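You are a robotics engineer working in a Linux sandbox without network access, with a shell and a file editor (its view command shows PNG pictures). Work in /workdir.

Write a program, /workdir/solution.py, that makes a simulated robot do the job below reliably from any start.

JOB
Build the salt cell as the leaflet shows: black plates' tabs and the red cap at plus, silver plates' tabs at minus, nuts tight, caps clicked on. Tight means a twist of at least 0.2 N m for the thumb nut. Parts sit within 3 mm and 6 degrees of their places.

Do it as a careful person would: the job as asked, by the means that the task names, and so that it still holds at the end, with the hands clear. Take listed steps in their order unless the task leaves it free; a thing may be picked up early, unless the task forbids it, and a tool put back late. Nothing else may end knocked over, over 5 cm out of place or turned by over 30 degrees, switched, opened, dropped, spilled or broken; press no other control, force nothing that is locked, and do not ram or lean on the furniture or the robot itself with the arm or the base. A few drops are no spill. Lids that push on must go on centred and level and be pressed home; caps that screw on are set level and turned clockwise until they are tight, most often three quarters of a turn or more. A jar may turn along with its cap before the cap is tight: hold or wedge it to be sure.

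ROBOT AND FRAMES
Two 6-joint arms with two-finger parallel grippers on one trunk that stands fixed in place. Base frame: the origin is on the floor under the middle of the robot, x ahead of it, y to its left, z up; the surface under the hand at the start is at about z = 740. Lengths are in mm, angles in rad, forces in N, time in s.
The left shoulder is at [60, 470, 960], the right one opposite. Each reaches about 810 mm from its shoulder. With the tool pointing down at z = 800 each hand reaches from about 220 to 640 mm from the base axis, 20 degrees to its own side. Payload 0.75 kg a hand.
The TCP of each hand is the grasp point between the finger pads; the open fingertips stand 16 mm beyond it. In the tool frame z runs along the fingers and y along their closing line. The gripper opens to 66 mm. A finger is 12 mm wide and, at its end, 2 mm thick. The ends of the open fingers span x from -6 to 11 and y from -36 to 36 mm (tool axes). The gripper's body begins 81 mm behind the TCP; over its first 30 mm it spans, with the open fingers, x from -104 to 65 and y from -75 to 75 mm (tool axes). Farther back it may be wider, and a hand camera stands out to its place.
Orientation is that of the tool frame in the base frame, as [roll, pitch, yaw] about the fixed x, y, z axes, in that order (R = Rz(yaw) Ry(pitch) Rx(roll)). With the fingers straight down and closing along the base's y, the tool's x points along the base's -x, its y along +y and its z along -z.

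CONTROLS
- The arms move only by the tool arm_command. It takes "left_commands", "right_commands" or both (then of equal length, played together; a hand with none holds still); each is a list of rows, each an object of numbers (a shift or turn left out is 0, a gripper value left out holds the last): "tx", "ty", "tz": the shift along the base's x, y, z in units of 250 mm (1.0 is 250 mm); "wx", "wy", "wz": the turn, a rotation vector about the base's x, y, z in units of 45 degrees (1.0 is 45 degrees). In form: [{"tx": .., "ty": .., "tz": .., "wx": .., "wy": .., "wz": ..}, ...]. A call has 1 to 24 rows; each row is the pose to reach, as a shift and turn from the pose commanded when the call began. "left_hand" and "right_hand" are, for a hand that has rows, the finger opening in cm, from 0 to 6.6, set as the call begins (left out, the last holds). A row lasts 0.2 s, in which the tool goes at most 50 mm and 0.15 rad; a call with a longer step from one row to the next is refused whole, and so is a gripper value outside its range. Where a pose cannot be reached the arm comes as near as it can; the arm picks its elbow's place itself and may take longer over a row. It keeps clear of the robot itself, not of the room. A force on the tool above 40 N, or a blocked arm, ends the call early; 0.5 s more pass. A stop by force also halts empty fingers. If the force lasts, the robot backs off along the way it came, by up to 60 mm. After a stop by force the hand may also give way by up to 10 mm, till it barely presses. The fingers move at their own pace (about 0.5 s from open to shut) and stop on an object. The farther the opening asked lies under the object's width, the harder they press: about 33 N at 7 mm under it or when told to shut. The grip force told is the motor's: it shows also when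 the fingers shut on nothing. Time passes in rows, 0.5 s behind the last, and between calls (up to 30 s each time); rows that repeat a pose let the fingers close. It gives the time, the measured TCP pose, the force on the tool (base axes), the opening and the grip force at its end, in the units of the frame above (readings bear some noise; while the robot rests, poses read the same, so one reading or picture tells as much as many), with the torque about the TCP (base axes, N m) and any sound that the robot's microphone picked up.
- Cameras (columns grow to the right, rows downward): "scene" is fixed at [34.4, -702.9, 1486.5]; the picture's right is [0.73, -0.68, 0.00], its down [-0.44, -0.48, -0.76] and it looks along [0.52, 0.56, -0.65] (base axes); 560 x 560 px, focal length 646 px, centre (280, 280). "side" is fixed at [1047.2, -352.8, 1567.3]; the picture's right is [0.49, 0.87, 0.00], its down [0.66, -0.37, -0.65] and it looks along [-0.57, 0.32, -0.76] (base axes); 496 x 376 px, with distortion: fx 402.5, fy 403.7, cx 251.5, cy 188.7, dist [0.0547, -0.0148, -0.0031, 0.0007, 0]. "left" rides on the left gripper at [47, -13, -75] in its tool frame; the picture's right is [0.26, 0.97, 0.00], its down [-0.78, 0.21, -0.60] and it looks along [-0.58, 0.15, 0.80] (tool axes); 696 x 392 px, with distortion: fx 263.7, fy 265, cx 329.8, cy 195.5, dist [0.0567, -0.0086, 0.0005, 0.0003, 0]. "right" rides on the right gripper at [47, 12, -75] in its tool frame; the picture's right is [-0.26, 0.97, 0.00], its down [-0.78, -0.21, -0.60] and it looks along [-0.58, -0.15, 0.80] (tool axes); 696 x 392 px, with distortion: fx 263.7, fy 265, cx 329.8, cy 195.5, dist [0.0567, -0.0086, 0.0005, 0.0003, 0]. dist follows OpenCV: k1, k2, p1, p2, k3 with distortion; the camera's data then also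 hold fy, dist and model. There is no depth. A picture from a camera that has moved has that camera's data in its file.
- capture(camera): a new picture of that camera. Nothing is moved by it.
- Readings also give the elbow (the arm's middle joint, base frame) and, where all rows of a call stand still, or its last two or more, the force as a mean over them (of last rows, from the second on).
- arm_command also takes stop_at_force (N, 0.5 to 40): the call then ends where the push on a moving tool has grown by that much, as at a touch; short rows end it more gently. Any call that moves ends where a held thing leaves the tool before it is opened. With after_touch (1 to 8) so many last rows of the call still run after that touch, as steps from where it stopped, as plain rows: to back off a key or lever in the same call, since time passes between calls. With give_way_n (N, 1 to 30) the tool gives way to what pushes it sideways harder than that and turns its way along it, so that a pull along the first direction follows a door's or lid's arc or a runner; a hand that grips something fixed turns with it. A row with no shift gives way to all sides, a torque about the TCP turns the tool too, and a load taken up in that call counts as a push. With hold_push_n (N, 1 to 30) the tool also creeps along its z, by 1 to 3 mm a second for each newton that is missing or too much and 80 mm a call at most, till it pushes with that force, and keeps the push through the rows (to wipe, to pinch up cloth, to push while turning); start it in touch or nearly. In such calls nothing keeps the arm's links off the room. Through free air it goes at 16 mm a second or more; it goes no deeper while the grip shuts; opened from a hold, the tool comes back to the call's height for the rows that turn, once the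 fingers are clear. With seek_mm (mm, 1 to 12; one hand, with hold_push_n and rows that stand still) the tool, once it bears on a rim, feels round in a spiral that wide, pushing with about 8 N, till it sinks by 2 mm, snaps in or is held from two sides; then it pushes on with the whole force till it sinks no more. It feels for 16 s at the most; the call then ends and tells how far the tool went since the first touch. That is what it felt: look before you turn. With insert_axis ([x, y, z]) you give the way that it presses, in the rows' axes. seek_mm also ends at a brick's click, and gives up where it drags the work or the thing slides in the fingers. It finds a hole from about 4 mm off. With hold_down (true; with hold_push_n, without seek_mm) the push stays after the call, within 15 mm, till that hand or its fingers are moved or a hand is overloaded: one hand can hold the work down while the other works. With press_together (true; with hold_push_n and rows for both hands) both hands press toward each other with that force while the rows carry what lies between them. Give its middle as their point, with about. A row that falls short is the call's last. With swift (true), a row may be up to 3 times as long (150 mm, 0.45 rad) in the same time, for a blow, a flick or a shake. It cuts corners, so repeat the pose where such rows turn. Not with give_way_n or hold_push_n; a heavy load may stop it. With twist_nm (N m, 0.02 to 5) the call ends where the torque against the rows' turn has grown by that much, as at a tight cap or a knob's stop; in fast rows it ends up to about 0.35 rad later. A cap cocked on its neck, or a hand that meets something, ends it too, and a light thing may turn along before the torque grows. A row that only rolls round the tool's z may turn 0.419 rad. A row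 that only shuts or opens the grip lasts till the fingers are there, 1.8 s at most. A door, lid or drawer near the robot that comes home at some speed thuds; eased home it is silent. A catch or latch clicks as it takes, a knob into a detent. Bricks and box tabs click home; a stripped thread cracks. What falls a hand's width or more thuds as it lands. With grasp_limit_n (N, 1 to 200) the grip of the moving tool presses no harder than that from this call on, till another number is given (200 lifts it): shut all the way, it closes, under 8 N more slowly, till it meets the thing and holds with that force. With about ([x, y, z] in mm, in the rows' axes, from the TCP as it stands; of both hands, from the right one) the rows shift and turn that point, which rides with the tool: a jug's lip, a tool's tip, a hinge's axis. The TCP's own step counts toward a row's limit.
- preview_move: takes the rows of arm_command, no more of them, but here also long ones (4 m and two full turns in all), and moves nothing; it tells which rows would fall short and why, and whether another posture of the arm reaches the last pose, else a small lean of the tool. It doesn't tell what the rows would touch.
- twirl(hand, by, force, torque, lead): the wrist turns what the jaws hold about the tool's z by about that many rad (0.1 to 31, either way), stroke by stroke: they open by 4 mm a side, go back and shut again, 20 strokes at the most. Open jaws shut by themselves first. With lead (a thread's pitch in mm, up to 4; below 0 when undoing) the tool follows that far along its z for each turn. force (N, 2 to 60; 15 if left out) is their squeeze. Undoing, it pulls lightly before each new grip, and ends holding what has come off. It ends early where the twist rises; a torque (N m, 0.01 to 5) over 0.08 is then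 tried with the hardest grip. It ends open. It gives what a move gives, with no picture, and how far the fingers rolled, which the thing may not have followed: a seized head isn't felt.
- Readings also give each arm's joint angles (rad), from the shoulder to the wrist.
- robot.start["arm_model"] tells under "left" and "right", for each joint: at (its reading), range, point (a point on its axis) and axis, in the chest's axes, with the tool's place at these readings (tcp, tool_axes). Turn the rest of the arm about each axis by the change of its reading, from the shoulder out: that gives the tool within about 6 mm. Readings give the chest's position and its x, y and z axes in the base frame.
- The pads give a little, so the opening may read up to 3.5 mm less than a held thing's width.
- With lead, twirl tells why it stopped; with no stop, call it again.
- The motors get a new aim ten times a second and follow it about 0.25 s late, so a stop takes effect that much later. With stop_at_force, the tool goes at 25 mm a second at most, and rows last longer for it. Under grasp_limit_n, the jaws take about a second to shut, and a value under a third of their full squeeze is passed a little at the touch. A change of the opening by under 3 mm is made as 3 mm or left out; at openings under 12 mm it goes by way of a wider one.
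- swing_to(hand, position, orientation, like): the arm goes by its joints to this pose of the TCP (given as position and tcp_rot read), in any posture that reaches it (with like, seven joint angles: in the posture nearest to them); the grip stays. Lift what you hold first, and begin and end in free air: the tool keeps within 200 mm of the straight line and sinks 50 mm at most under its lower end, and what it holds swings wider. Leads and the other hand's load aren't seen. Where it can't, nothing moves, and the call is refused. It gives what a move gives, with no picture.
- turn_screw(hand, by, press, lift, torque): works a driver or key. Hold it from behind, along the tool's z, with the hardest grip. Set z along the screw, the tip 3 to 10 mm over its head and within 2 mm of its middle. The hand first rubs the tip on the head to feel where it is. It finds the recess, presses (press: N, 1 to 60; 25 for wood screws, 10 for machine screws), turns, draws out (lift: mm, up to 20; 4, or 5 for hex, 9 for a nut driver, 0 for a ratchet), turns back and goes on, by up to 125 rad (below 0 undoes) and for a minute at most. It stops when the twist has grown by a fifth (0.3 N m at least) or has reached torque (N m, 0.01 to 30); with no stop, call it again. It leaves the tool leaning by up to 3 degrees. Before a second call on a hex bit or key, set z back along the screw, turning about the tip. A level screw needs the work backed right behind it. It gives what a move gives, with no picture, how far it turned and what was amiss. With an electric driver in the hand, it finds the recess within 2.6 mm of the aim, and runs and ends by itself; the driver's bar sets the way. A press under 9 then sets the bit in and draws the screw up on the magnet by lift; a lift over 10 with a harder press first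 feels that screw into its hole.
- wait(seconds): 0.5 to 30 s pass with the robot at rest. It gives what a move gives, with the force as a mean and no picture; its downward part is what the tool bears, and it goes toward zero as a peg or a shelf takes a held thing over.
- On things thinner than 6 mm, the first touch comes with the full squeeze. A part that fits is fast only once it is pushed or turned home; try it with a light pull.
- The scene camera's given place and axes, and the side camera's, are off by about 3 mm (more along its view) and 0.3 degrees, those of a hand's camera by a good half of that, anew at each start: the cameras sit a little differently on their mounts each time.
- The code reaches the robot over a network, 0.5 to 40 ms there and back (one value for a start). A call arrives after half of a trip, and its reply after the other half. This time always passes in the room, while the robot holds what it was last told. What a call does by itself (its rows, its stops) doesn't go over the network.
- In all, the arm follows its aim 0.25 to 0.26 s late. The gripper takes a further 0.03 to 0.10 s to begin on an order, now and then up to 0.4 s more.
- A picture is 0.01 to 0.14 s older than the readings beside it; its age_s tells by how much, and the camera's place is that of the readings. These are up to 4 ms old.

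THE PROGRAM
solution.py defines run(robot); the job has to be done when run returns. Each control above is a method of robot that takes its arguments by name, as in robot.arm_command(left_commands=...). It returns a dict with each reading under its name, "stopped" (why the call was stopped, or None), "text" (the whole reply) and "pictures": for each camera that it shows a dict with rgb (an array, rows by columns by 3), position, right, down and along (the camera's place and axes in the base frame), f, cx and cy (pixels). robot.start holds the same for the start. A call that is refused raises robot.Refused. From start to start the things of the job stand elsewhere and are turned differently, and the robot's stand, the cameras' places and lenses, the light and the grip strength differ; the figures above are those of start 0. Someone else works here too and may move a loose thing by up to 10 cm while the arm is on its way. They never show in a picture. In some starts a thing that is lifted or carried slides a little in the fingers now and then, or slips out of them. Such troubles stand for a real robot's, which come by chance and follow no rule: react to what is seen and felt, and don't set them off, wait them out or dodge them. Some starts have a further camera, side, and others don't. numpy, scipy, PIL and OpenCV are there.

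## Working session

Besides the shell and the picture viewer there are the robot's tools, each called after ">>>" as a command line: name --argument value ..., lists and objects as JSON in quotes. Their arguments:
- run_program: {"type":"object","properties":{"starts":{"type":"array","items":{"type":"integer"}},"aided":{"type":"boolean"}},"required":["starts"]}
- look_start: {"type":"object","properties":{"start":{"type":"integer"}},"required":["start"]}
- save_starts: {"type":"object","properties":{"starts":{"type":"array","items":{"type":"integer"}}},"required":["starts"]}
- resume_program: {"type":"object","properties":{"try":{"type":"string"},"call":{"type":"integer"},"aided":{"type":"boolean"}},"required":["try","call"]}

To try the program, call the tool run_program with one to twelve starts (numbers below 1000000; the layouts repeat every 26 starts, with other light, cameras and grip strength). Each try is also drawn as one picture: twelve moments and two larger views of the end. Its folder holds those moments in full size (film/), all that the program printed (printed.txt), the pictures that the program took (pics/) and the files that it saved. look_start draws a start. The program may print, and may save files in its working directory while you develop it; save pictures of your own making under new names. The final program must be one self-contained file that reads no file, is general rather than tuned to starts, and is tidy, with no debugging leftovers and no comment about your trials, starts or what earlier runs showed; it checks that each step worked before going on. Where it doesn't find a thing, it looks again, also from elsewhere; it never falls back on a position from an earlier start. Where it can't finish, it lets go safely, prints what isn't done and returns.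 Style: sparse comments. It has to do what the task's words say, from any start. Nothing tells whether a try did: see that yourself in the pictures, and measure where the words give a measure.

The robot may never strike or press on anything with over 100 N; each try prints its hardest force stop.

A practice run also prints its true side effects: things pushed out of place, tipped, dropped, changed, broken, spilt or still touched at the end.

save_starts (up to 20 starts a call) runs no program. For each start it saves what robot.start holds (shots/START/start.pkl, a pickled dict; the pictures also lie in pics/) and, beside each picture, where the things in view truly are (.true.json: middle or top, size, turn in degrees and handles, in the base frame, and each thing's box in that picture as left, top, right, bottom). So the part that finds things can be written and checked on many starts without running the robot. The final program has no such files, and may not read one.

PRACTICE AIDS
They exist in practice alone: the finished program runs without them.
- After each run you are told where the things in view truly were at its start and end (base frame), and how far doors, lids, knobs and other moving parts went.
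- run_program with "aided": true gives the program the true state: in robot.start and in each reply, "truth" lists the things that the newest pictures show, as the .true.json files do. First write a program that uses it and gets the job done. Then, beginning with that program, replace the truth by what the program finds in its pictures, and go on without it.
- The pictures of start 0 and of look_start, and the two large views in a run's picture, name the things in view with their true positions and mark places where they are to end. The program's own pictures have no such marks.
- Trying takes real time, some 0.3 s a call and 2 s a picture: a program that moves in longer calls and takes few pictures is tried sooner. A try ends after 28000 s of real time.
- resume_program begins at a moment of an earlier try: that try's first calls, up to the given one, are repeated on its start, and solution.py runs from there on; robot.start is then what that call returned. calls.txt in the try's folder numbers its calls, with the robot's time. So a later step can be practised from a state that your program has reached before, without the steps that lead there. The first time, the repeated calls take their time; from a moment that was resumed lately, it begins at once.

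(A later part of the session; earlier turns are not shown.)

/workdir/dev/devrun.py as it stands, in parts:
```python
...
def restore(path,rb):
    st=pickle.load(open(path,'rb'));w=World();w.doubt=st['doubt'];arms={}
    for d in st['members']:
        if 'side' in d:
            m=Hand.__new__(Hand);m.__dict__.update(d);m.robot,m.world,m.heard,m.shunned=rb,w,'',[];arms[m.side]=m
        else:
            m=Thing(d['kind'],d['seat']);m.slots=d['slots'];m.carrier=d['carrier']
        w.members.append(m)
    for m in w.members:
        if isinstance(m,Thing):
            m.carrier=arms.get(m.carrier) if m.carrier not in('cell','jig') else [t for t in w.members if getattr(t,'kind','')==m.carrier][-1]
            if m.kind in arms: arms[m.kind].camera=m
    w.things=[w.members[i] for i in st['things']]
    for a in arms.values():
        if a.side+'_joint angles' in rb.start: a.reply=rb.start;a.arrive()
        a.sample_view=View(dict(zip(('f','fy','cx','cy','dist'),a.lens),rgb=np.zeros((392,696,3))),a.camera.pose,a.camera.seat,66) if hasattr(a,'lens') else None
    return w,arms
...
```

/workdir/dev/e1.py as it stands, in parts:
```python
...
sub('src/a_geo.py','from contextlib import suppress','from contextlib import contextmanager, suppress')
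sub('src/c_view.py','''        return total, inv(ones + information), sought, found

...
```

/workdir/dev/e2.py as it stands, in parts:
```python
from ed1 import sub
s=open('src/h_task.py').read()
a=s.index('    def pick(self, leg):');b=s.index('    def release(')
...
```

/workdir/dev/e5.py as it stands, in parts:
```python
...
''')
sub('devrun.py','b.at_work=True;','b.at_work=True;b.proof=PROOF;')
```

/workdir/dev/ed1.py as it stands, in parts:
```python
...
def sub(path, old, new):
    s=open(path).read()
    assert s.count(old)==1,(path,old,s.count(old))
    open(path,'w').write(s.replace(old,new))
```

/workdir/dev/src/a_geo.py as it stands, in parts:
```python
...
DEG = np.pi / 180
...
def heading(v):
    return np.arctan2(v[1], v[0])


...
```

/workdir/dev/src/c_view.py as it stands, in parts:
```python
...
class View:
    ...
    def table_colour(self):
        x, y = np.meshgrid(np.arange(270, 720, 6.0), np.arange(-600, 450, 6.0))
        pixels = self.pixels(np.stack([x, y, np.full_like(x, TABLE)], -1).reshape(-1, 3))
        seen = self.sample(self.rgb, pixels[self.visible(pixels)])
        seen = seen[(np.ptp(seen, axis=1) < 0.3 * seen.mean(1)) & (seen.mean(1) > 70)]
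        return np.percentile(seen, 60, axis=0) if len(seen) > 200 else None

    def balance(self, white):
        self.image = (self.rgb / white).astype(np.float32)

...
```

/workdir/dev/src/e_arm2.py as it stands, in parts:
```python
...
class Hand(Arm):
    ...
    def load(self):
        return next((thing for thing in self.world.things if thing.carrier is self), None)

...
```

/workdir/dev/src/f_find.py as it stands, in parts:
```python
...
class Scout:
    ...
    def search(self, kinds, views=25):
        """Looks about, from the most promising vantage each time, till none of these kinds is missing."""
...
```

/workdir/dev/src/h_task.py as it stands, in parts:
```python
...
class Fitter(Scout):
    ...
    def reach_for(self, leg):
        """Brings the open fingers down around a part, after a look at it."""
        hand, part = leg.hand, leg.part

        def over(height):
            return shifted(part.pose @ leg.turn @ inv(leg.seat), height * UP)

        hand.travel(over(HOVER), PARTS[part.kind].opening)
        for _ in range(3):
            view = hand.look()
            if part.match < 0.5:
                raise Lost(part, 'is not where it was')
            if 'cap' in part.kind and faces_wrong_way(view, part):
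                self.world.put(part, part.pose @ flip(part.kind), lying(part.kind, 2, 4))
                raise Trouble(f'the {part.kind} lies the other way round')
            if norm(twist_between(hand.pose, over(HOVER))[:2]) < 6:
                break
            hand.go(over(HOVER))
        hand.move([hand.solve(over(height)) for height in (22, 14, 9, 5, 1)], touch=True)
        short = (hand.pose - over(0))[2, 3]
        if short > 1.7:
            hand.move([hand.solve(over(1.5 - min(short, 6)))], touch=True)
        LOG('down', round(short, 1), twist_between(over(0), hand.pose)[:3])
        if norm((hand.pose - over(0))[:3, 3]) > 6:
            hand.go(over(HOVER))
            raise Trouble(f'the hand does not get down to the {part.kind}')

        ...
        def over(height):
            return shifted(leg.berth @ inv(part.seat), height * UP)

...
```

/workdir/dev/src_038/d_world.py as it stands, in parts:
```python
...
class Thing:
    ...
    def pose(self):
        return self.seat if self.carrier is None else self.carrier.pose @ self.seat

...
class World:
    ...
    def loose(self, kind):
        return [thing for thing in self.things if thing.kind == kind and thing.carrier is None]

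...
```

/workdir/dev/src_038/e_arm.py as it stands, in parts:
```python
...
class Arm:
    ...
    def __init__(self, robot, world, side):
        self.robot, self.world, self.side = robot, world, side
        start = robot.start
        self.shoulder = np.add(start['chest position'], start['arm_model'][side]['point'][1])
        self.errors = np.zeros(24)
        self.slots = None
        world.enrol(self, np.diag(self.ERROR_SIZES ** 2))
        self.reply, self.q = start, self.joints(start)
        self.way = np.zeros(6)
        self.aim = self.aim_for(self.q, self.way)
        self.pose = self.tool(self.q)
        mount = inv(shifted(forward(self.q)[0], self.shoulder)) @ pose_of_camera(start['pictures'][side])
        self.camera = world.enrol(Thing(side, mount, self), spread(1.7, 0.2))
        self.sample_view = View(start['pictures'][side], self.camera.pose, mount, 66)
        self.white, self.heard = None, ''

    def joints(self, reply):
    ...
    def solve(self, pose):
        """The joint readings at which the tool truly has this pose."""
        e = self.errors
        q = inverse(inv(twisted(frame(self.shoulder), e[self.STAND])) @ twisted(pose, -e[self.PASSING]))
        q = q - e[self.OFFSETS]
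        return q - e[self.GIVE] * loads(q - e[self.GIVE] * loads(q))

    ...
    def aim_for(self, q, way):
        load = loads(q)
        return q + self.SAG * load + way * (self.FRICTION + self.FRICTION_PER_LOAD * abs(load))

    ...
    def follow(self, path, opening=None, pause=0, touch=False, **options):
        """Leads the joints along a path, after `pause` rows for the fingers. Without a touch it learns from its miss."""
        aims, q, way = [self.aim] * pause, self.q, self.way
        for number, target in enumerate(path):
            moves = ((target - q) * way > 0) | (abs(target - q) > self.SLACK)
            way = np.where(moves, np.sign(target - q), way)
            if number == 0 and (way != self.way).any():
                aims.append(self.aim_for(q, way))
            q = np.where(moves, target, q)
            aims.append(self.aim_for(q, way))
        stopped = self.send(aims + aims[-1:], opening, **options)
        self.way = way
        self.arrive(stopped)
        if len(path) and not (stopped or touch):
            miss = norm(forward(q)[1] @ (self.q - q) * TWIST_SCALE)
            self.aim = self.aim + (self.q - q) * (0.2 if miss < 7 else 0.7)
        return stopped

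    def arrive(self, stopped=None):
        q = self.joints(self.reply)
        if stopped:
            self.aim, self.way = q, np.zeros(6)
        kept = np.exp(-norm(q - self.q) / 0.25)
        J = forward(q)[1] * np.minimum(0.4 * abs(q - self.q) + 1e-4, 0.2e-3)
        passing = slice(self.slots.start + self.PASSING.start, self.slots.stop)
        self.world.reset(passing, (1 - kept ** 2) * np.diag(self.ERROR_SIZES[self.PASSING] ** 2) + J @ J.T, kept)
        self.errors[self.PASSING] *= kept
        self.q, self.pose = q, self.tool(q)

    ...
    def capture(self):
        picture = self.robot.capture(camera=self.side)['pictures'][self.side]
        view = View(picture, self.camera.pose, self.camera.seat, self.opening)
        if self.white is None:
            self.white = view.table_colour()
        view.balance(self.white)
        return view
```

View /workdir/v/a.png

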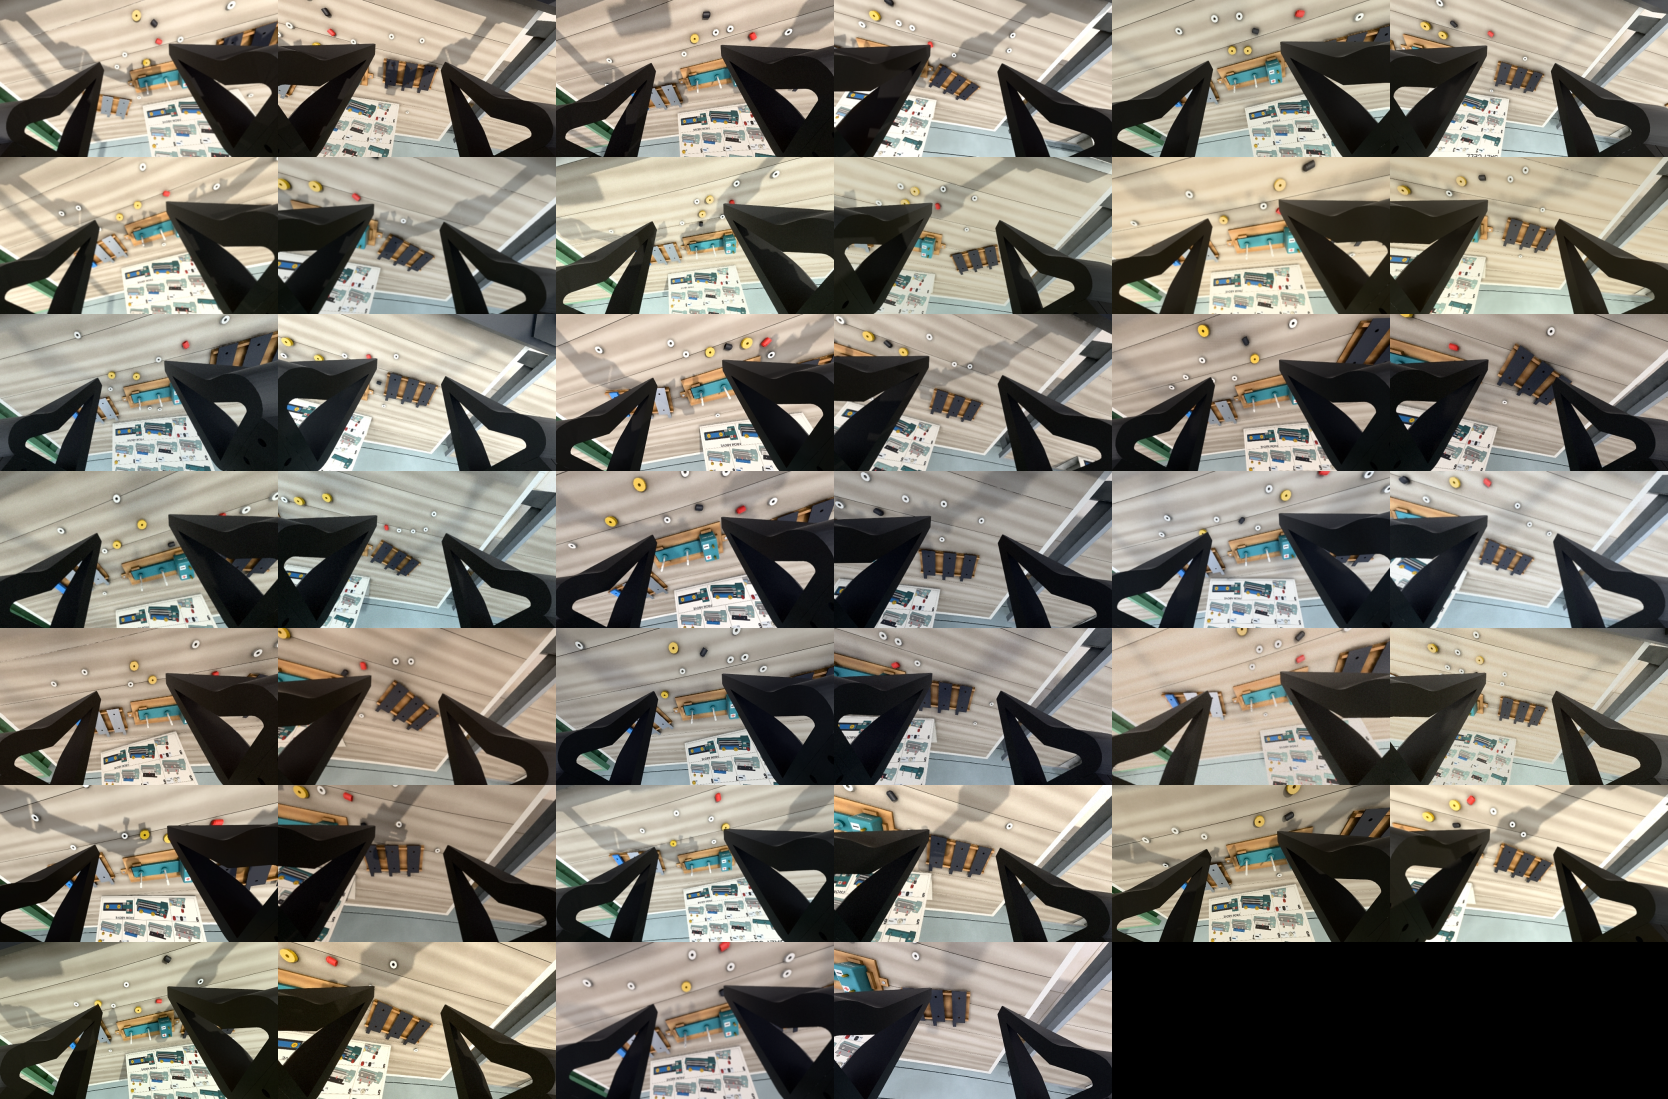

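```bash
cd /workdir/dev; cat > e6.py <<'E'
from ed1 import sub
sub('src/c_view.py','''        seen = seen[(np.ptp(seen, axis=1) < 0.3 * seen.mean(1)) & (seen.mean(1) > 70)]
        return np.percentile(seen, 60, axis=0) if len(seen) > 200 else None
''','''        seen = seen[seen.mean(1) > 0.5 * np.percentile(seen.mean(1), 80)]
        tints = seen / seen.mean(1, keepdims=True)
        odd = norm(tints - np.median(tints, 0), axis=1)
        return np.percentile(seen[odd <= np.percentile(odd, 60)], 60, axis=0)
''')
sub('src/e_arm.py','''        self.white, self.heard = None, ''
''','''        self.whites, self.heard = [], ''
''')
sub('src/e_arm.py','''        if self.white is None:
            self.white = view.table_colour()
        view.balance(self.white)
''','''        if len(self.whites) < 3:
            self.whites.append(view.table_colour())
        view.balance(np.mean(self.whites, 0))
''')
sub('src/e_arm.py','''            self.aim = self.aim + (self.q - q) * (0.2 if miss < 7 else 0.7)
''','''            self.aim = self.aim + (self.q - q) * max(self.unsure, 0.2 if miss < 7 else 0.7)
            self.unsure /= 1 + self.unsure
''')
sub('src/e_arm.py','''            self.aim, self.way = q, np.zeros(6)
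''','''            self.aim, self.way, self.unsure = q, np.zeros(6), 0.9
''')
sub('src/e_arm.py','''        self.way = np.zeros(6)
        self.aim = self.aim_for(self.q, self.way)
''','''        self.way, self.unsure = np.zeros(6), 0.9  # how the joints last turned, and how much of a miss to put down to the aim
        self.aim = self.aim_for(self.q, self.way)
''')
sub('devrun.py',"m.robot,m.world,m.heard,m.shunned=rb,w,'',[]","m.robot,m.world,m.heard,m.shunned=rb,w,'',[];m.whites=d.get('whites') or [d['white']]*3;m.white=np.mean(m.whites,0);m.unsure=.5")
sub('src/h_task.py','''hand.solve(over(1.5 - min(short, 6)))''','''hand.solve(over(1 - 0.6 * min(short, 6)))''')
E
python e6.py; cat > t8.py <<'E'
from rg import *
b=load('../runs/040_start10/tr766.pkl');w=b.world
c,=w.loose('black cap');print(c.pose.round(2))
for t in w.things:
    if t.kind in('rack','cell','jig'): print(t.kind,t.place,heading(t.pose[:3,0])/DEG)
E
python t8.py; python tl.py '../runs/040_start10/d00[1-9]_v.jpg,../runs/040_start10/d01[0-4]_v.jpg' 4 .6; grep "det black cap" ../runs/040_start10/log.txt
```

```text
[[ -0.15  -0.    -0.99 497.09]
 [  0.99  -0.    -0.15 270.3 ]
 [ -0.    -1.     0.   748.  ]
 [  0.     0.     0.     1.  ]]
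jig [ 547.8  -100.61  740.34] -0.05923584271203626
cell [547.12 -99.76 740.36] -0.576319043377797
rack [546.73 207.37 740.  ] -84.16120171475971
rack [ 593.49 -377.48  740.  ] -68.70291136534661
14
   8   21 p3 det black cap 0.31 0.64 [641. 122. 748.]
  13   42 p5 det black cap 0.42 0.70 [634. 119. 748.]
  13   42 p5 det black cap 0.41 0.75 [643. 204. 748.]
  19   66 p8 det black cap 0.52 0.67 [349. -60. 748.]
  19   66 p8 det black cap 0.41 0.69 [629. 207. 748.]
  21   71 p9 det black cap 0.47 0.68 [620. 266. 748.]
  21   71 p9 det black cap 0.35 0.93 [494. 268. 748.]
```

View /workdir/v/a.png

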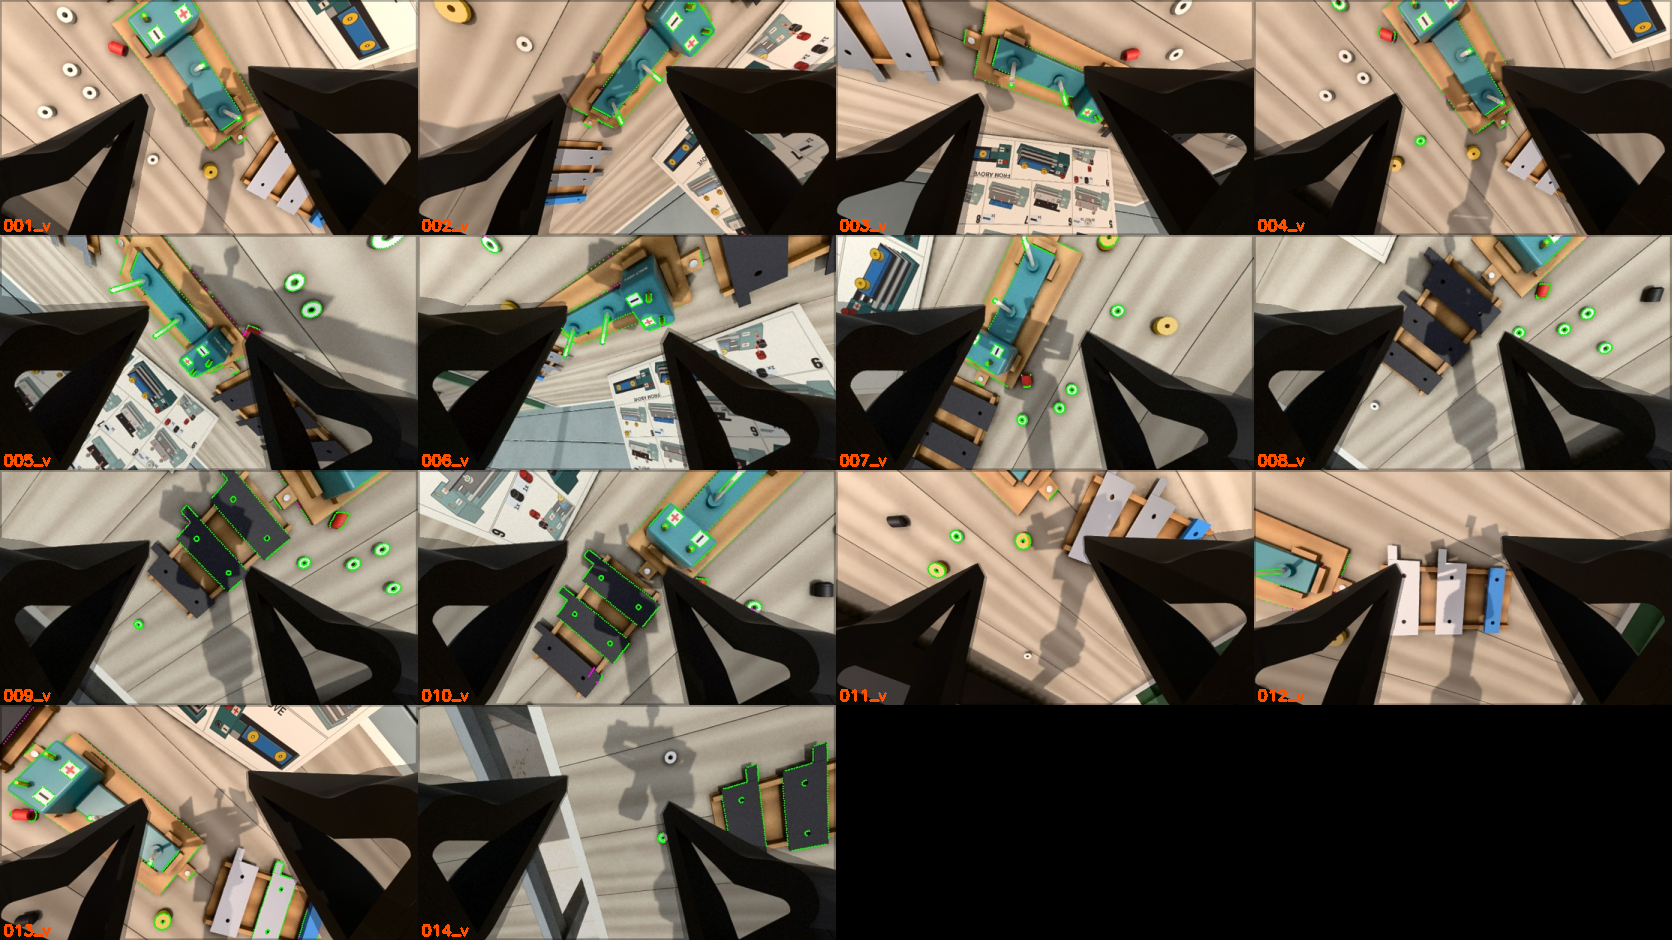

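```bash
cd /workdir/runs; python - <<'E'
import re,glob,collections
D=collections.defaultdict(list)
for f in glob.glob('0[34][0789]_*/log.txt'):
    for l in open(f):
        m=re.search(r'det (\D+) ([\d.]+) ([\d.]+) (\[.*\])',l)
        if m and float(m[3])>.85: D[m[1]].append((float(m[2]),float(m[3]),f[:11],m[4]))
for k,v in D.items():
    v.sort();print(k,len(v),[x[0] for x in v[:12]],v[len(v)//2][0])
for x in D['black cap'][:12]: print(x)
E
```

```text
ring 263 [0.32, 0.36, 0.37, 0.38, 0.4, 0.41, 0.42, 0.42, 0.43, 0.44, 0.45, 0.46] 0.74
nut 66 [0.26, 0.27, 0.27, 0.28, 0.29, 0.29, 0.34, 0.34, 0.35, 0.35, 0.35, 0.35] 0.48
red cap 35 [0.42, 0.45, 0.45, 0.45, 0.46, 0.46, 0.46, 0.47, 0.47, 0.47, 0.47, 0.47] 0.48
black plate 111 [0.26, 0.26, 0.35, 0.35, 0.35, 0.36, 0.38, 0.39, 0.44, 0.44, 0.44, 0.45] 0.53
black cap 50 [0.27, 0.35, 0.38, 0.5, 0.5, 0.51, 0.51, 0.51, 0.51, 0.51, 0.52, 0.52] 0.54
silver plate 71 [0.48, 0.49, 0.54, 0.55, 0.6, 0.63, 0.64, 0.65, 0.65, 0.67, 0.71, 0.71] 0.77
bar 34 [0.52, 0.59, 0.62, 0.63, 0.64, 0.64, 0.67, 0.68, 0.7, 0.7, 0.7, 0.71] 0.76
(0.27, 0.88, '038_start3/', '[ 741. -185.  748.]')
(0.35, 0.93, '040_start10', '[494. 268. 748.]')
(0.38, 0.93, '040_start15', '[637. 109. 748.]')
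(0.5, 0.92, '039_start10', '[350. -61. 748.]')
(0.5, 0.95, '038_start22', '[486. -87. 748.]')
(0.51, 0.86, '037_start0/', '[309.  44. 748.]')
(0.51, 0.87, '038_start2/', '[355.  48. 748.]')
(0.51, 0.91, '037_start2/', '[355.  49. 748.]')
(0.51, 0.99, '038_start6/', '[507.  44. 748.]')
(0.51, 1.0, '038_start14', '[460. -73. 748.]')
(0.52, 0.92, '039_start11', '[414. -84. 748.]')
(0.52, 0.93, '038_start5/', '[ 349. -119.  748.]')
```

```bash
cd /workdir/dev; wc -l src/*.py; cat mk.sh; cat src/a_geo.py src/b_shape.py
```

```text
   94 src/a_geo.py
  180 src/b_shape.py
  229 src/c_view.py
  119 src/d_world.py
  209 src/e_arm.py
  190 src/e_arm2.py
  242 src/f_find.py
  133 src/g_plan.py
  243 src/h_task.py
  275 src/i_build.py
 1914 total
#!/bin/sh
cd /workdir/dev; cat src/*.py devlib.py devrun.py "$@" > /workdir/solution.py; python -m py_compile /workdir/solution.py
"""Builds the salt cell with two soft arms, guided by model fits in the hand cameras' pictures.

Lengths are in mm, poses are 4x4 matrices in the base frame, twists are (shift, turn).
"""
from collections import namedtuple
from contextlib import contextmanager, suppress
from functools import cache
from itertools import product

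import cv2
import numpy as np
from numpy.linalg import inv, norm
from scipy.spatial.transform import Rotation

TABLE = 740.0
DEG = np.pi / 180
UP = np.array([0.0, 0.0, 1.0])
TWIST_SCALE = np.array([1, 1, 1, 100, 100, 100])  # weighs a turn by what it does 100 mm away


class Trouble(Exception):
    """A step that did not work out."""


class Lost(Trouble):
    """A part is not where it was thought to be."""

    def __init__(self, part, how):
        super().__init__(f'the {part.kind} {how}')
        self.part = part


# ---------------------------------------------------------------- geometry

def rot_x(a):
    c, s = np.cos(a), np.sin(a)
    return np.array([[1, 0, 0], [0, c, -s], [0, s, c]])


def rot_y(a):
    c, s = np.cos(a), np.sin(a)
    return np.array([[c, 0, s], [0, 1, 0], [-s, 0, c]])


def rot_z(a):
    c, s = np.cos(a), np.sin(a)
    return np.array([[c, -s, 0], [s, c, 0], [0, 0, 1]])


def rot_of(vector):
    return cv2.Rodrigues(np.array(vector, float))[0]


def vector_of(R):
    return Rotation.from_matrix(R).as_rotvec()


def frame(p=(0, 0, 0), R=np.eye(3)):
    T = np.eye(4)
    T[:3, :3], T[:3, 3] = R, p
    return T


def carry(T, points):
    return np.asarray(points, float) @ T[:3, :3].T + T[:3, 3]


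def shifted(T, by):
    return frame(T[:3, 3] + by, T[:3, :3])


def twisted(T, twist):
    return frame(T[:3, 3] + twist[:3], rot_of(twist[3:]) @ T[:3, :3])


def twist_between(A, B):
    return np.r_[B[:3, 3] - A[:3, 3], vector_of(B[:3, :3] @ A[:3, :3].T)]


def heading(v):
    return np.arctan2(v[1], v[0])


def wrapped(a, period=2 * np.pi):
    return (a + period / 2) % period - period / 2


def unit(v):
    return v / (norm(v, axis=-1, keepdims=True) + 1e-12)


def spread(shift, turn):
    """Covariance of a twist from standard deviations in mm and degrees."""
    return np.diag(np.r_[np.ones(3) * shift, np.ones(3) * turn * DEG] ** 2 + 1e-12)


# ---------------------------------------------------------------- shapes

# Red minus green, blue minus green and log brightness, relative to the table's colour; then their spreads.
COLOURS = {
    'wood': (0.22, -0.24, -0.15, 0.09, 0.10, 0.40),
    'teal': (-0.50, 0.17, -0.35, 0.18, 0.10, 0.50),
    'white': (-0.04, 0.06, 0.05, 0.05, 0.07, 0.45),
    'rod': (-0.03, 0.05, 0.10, 0.08, 0.08, 0.30),
    'brass': (0.12, -0.52, -0.35, 0.16, 0.22, 0.50),
    'black': (-0.04, 0.11, -0.90, 0.10, 0.12, 0.40),
    'silver': (-0.08, 0.14, 0.05, 0.04, 0.05, 0.30),
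    'blue': (-0.41, 0.53, -0.05, 0.16, 0.18, 0.45),
    'yellow': (0.14, -0.58, -0.05, 0.10, 0.22, 0.40),
    'red': (0.85, 0.02, -0.45, 0.30, 0.12, 0.45),
    'jet': (-0.04, 0.09, -1.30, 0.09, 0.09, 0.30),
}
MATERIALS = list(COLOURS)
PALETTE = np.array([COLOURS[m] for m in MATERIALS])


class Solid:
    """An upright box or cylinder, with upright holes (x, y, radius). Only `edges` are looked for."""

    def __init__(self, material, x, y, z, rounded=False, holes=(), edges='top side'):
        self.material = MATERIALS.index(material)
        self.lo, self.hi = np.array([x, y, z], float).T
        self.rounded, self.holes, self.edges = rounded, holes, edges
        self.middle = (self.lo + self.hi) / 2
        self.radius = (self.hi[0] - self.lo[0]) / 2

    def hit(self, origin, rays):
        """Distance along each ray to this solid, infinite for a miss."""
        with np.errstate(divide='ignore', invalid='ignore'):
            a, b = (self.lo - origin) / rays, (self.hi - origin) / rays
            near, far = np.minimum(a, b), np.maximum(a, b)
            enter, leave = near.max(1), far.min(1)
            if self.rounded:
                first, last = self._circle(origin, rays, self.middle[:2], self.radius)
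                enter, leave = np.maximum(near[:, 2], first), np.minimum(far[:, 2], last)
            for x, y, radius in self.holes:
                first, last = self._circle(origin, rays, (x, y), radius)
                enter = np.where((first < enter) & (enter < last), last, enter)
            return np.where((enter < leave) & (enter > 0), enter, np.inf)

    def distance(self, points):
        """How far each point lies outside this solid; below zero inside it."""
        beyond = abs(points - self.middle) - (self.hi - self.middle)
        if self.rounded:
            beyond = np.stack([norm((points - self.middle)[..., :2], axis=-1) - self.radius, beyond[..., 2]], -1)
        return norm(np.maximum(beyond, 0), axis=-1) + np.minimum(beyond.max(-1), 0)

    @staticmethod
    def _circle(origin, rays, centre, radius):
        o, d = origin[:2] - centre, rays[:, :2]
        a, b = (d * d).sum(1), d @ o
        root = np.sqrt(b * b - a * (o @ o - radius ** 2))
        return (-b - root) / a, (-b + root) / a

    def outline(self, eye):
        """Rows of point, tangent and a direction that leads off the face, for the edges seen from `eye`."""
        rows = []

        def line(a, b, out):
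            count = int(max(2, min(norm(b - a) / 2, 30)))
            for k in (np.arange(count) + 0.5) / count:
                rows.append(np.r_[a + (b - a) * (0.06 + 0.88 * k), unit(b - a), out])

        def circle(x, y, z, radius, sign, count, axial=0):
            for a in np.arange(count) * 2 * np.pi / count:
                c, s = np.cos(a), np.sin(a)
                rows.append([x + radius * c, y + radius * s, z, -s, c, 0, sign * c, sign * s, axial])

        above = eye[2] > self.middle[2]
        z0, z1 = (self.lo[2], self.hi[2]) if above else (self.hi[2], self.lo[2])
        if 'top' in self.edges:
            for x, y, radius in self.holes:
                circle(x, y, z1, radius, -1, 20)
        if self.rounded:
            if 'top' in self.edges:
                circle(*self.middle[:2], z1, self.radius, 1, int(12 + 3 * self.radius))
            for name, z, axial in (('mouth', self.lo[2], -1), ('crown', self.hi[2], 1)):
                if name in self.edges:
                    circle(*self.middle[:2], z, self.radius, 1, int(12 + 3 * self.radius), axial)
            away = eye[:2] - self.middle[:2]
            if 'side' in self.edges and norm(away) > self.radius:
                for sign in (-1, 1):
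                    out = rot_z(heading(away) + sign * np.arccos(self.radius / norm(away)))[:, 0]
                    foot = np.r_[self.middle[:2], 0] + out * self.radius
                    line(foot + z0 * UP, foot + z1 * UP, out)
        else:
            corners = np.array([[x, y, 0] for x, y in zip(
                (self.lo[0], self.hi[0], self.hi[0], self.lo[0]), (self.lo[1], self.lo[1], self.hi[1], self.hi[1]))])
            for a, b in zip(corners, np.roll(corners, -1, 0)):
                out = np.cross(unit(b - a), UP)
                facing = out @ (eye - a) > 0
                if 'top' in self.edges and not (facing and 'foot' in self.edges):
                    line(a + z1 * UP, b + z1 * UP, out)
                elif facing and 'foot' in self.edges:
                    line(a + z0 * UP, b + z0 * UP, np.sign(z0 - z1) * UP)
        return np.array(rows, float).reshape(-1, 9)


def box(material, x, y, z, **more):
    return Solid(material, x, y, z, **more)


def cylinder(material, x, y, radius, z, **more):
    return Solid(material, (x - radius, x + radius), (y - radius, y + radius), z, rounded=True, **more)


def plate(material, side):
    return [box(material, (-24.9, 24.9), (-65, 64.9), (0, 2), holes=[(0, -40, 3.7), (0, 40, 3.7)], edges='top foot'),
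            box(material, sorted((side * 11.2, side * 24.9)), (60, 86.8), (0, 2), edges='top foot')]


def cap(material):
    return [cylinder(material, 0, 0, CAP_RADIUS, (0, 16.2), edges='side mouth'),
            cylinder(material, 0, 0, 7.5, (16.2, 17.5), edges='side'),
            cylinder(material, 0, 0, 6.5, (17.5, 18.8), edges='side'),
            cylinder(material, 0, 0, 5.4, (18.8, CAP_LENGTH), edges='side crown')]


# Each frame stands on the thing's underside. The cell's y leads from between the rods to its head, its x to plus.
SIDES = (-1, 1)
ROD_Y, ROD_TOP, BOSS_TOP = 40, 90, 28
POST_X, POST_Y, POST_TOP, HEAD_TOP = 21, 121, 71, 58
CAP_RADIUS, CAP_LENGTH = 8, 20.1
RACK_TOP, RACK_PITCH = 14, 80
SHAPES = {
    'jig': [box('wood', (-59.9, 59.9), (-94.5, 159.8), (0, 8), edges='top foot'),
            box('wood', (-11, 11), (-116.4, 181.7), (0, 8), edges='top foot'),
            box('wood', (-20, 20), (-79, -71), (8, 18), edges=''),
            *[box('wood', sorted((s * 25, s * 33)), (-67, -37), (8, 18), edges='') for s in SIDES],
            *[box('wood', sorted((s * 40, s * 48)), (96, 128), (8, 18), edges='') for s in SIDES]],
    'cell': [box('teal', (-23.9, 23.9), (-70, 95), (8, 19.2), edges='top foot'),
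             box('teal', (-38.9, 38.9), (91.4, 133.2), (8, HEAD_TOP), edges='top'),
             *[box('white', sorted((s * 12.8, s * 29.2)), (93.6, 110), (HEAD_TOP, HEAD_TOP + 0.1)) for s in SIDES],
             *[cylinder('brass', s * POST_X, POST_Y, 2.9, (HEAD_TOP, POST_TOP)) for s in SIDES],
             *[cylinder('teal', 0, s * ROD_Y, 9, (19.2, BOSS_TOP), edges='') for s in SIDES],
             *[cylinder('rod', 0, s * ROD_Y, 3.05, (BOSS_TOP, ROD_TOP - 0.8)) for s in SIDES]],
    'black plate': plate('black', 1),
    'silver plate': plate('silver', -1),
    'bar': [box('blue', (-14, 14), (-60, 60), (0, 8), holes=[(0, -40, 3.6), (0, 40, 3.6)], edges='top foot')],
    'ring': [cylinder('white', 0, 0, 9.0, (0, 8), holes=[(0, 0, 3.5)], edges='top')],
    'nut': [cylinder('yellow', 0, 0, 13, (0, 15), holes=[(0, 0, 3.1)], edges='top')],
    'red cap': cap('red'),
    'black cap': cap('jet'),
    'site': [box('wood', (-42, 42), (-200, 95), (-1, 1), edges='')],
    'rack': [box('wood', (-117, 117), (-56, 56), (0, 5), edges=''),
             *[box('wood', (-117, 117), sorted((s * 48, s * 56)), (0, RACK_TOP - 0.1), edges='') for s in SIDES]],
}

# How many there are, the width between the pads, the opening to come down with, the pinched spot, that spot's height over
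# the fingertips, how freely it turns in the grip about its own axes, and the turn (degrees) that leaves it the same.
Part = namedtuple('Part', 'count width opening spot bite play symmetry')
PARTS = {
    'black plate': Part(3, 50, 66, (0, -33, 1), 4.3, (1, 0.5, 0.5), 360),
    'silver plate': Part(2, 50, 66, (0, -33, 1), 4.3, (1, 0.5, 0.5), 360),
    'bar': Part(1, 28, 46, (0, -33, 4), 4.0, (1, 0.5, 0.5), 180),
    'ring': Part(8, 17, 34, (0, 0, 4), 3.7, (0.3, 0.1, 0), 12),
    'nut': Part(2, 24, 42, (0, 0, 9), 5.5, (0.3, 0.1, 0), 12),
    'red cap': Part(1, 16, 34, (0, 0, 11), 5.5, (1, 0.3, 0), 12),
    'black cap': Part(1, 16, 34, (0, 0, 11), 5.5, (1, 0.3, 0), 12),
}


def resting(kind, x, y, yaw, level):
    if 'cap' in kind:
        R = rot_z(yaw) @ rot_x(-np.pi / 2)
        return frame(np.array([x, y, level + CAP_RADIUS]) - R[:, 2] * CAP_LENGTH / 2, R)
    return frame((x, y, level), rot_z(yaw))


def lying(kind, shift, turn):
    """The doubt, in its own axes, about a thing that rests on a level face."""
    if 'cap' in kind:
        return spread([shift, 0.1, shift], [0.1, turn, 0])
    return spread([shift, shift, 0.1], [0.05, 0.05, turn * (kind not in ('ring', 'nut'))])
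```

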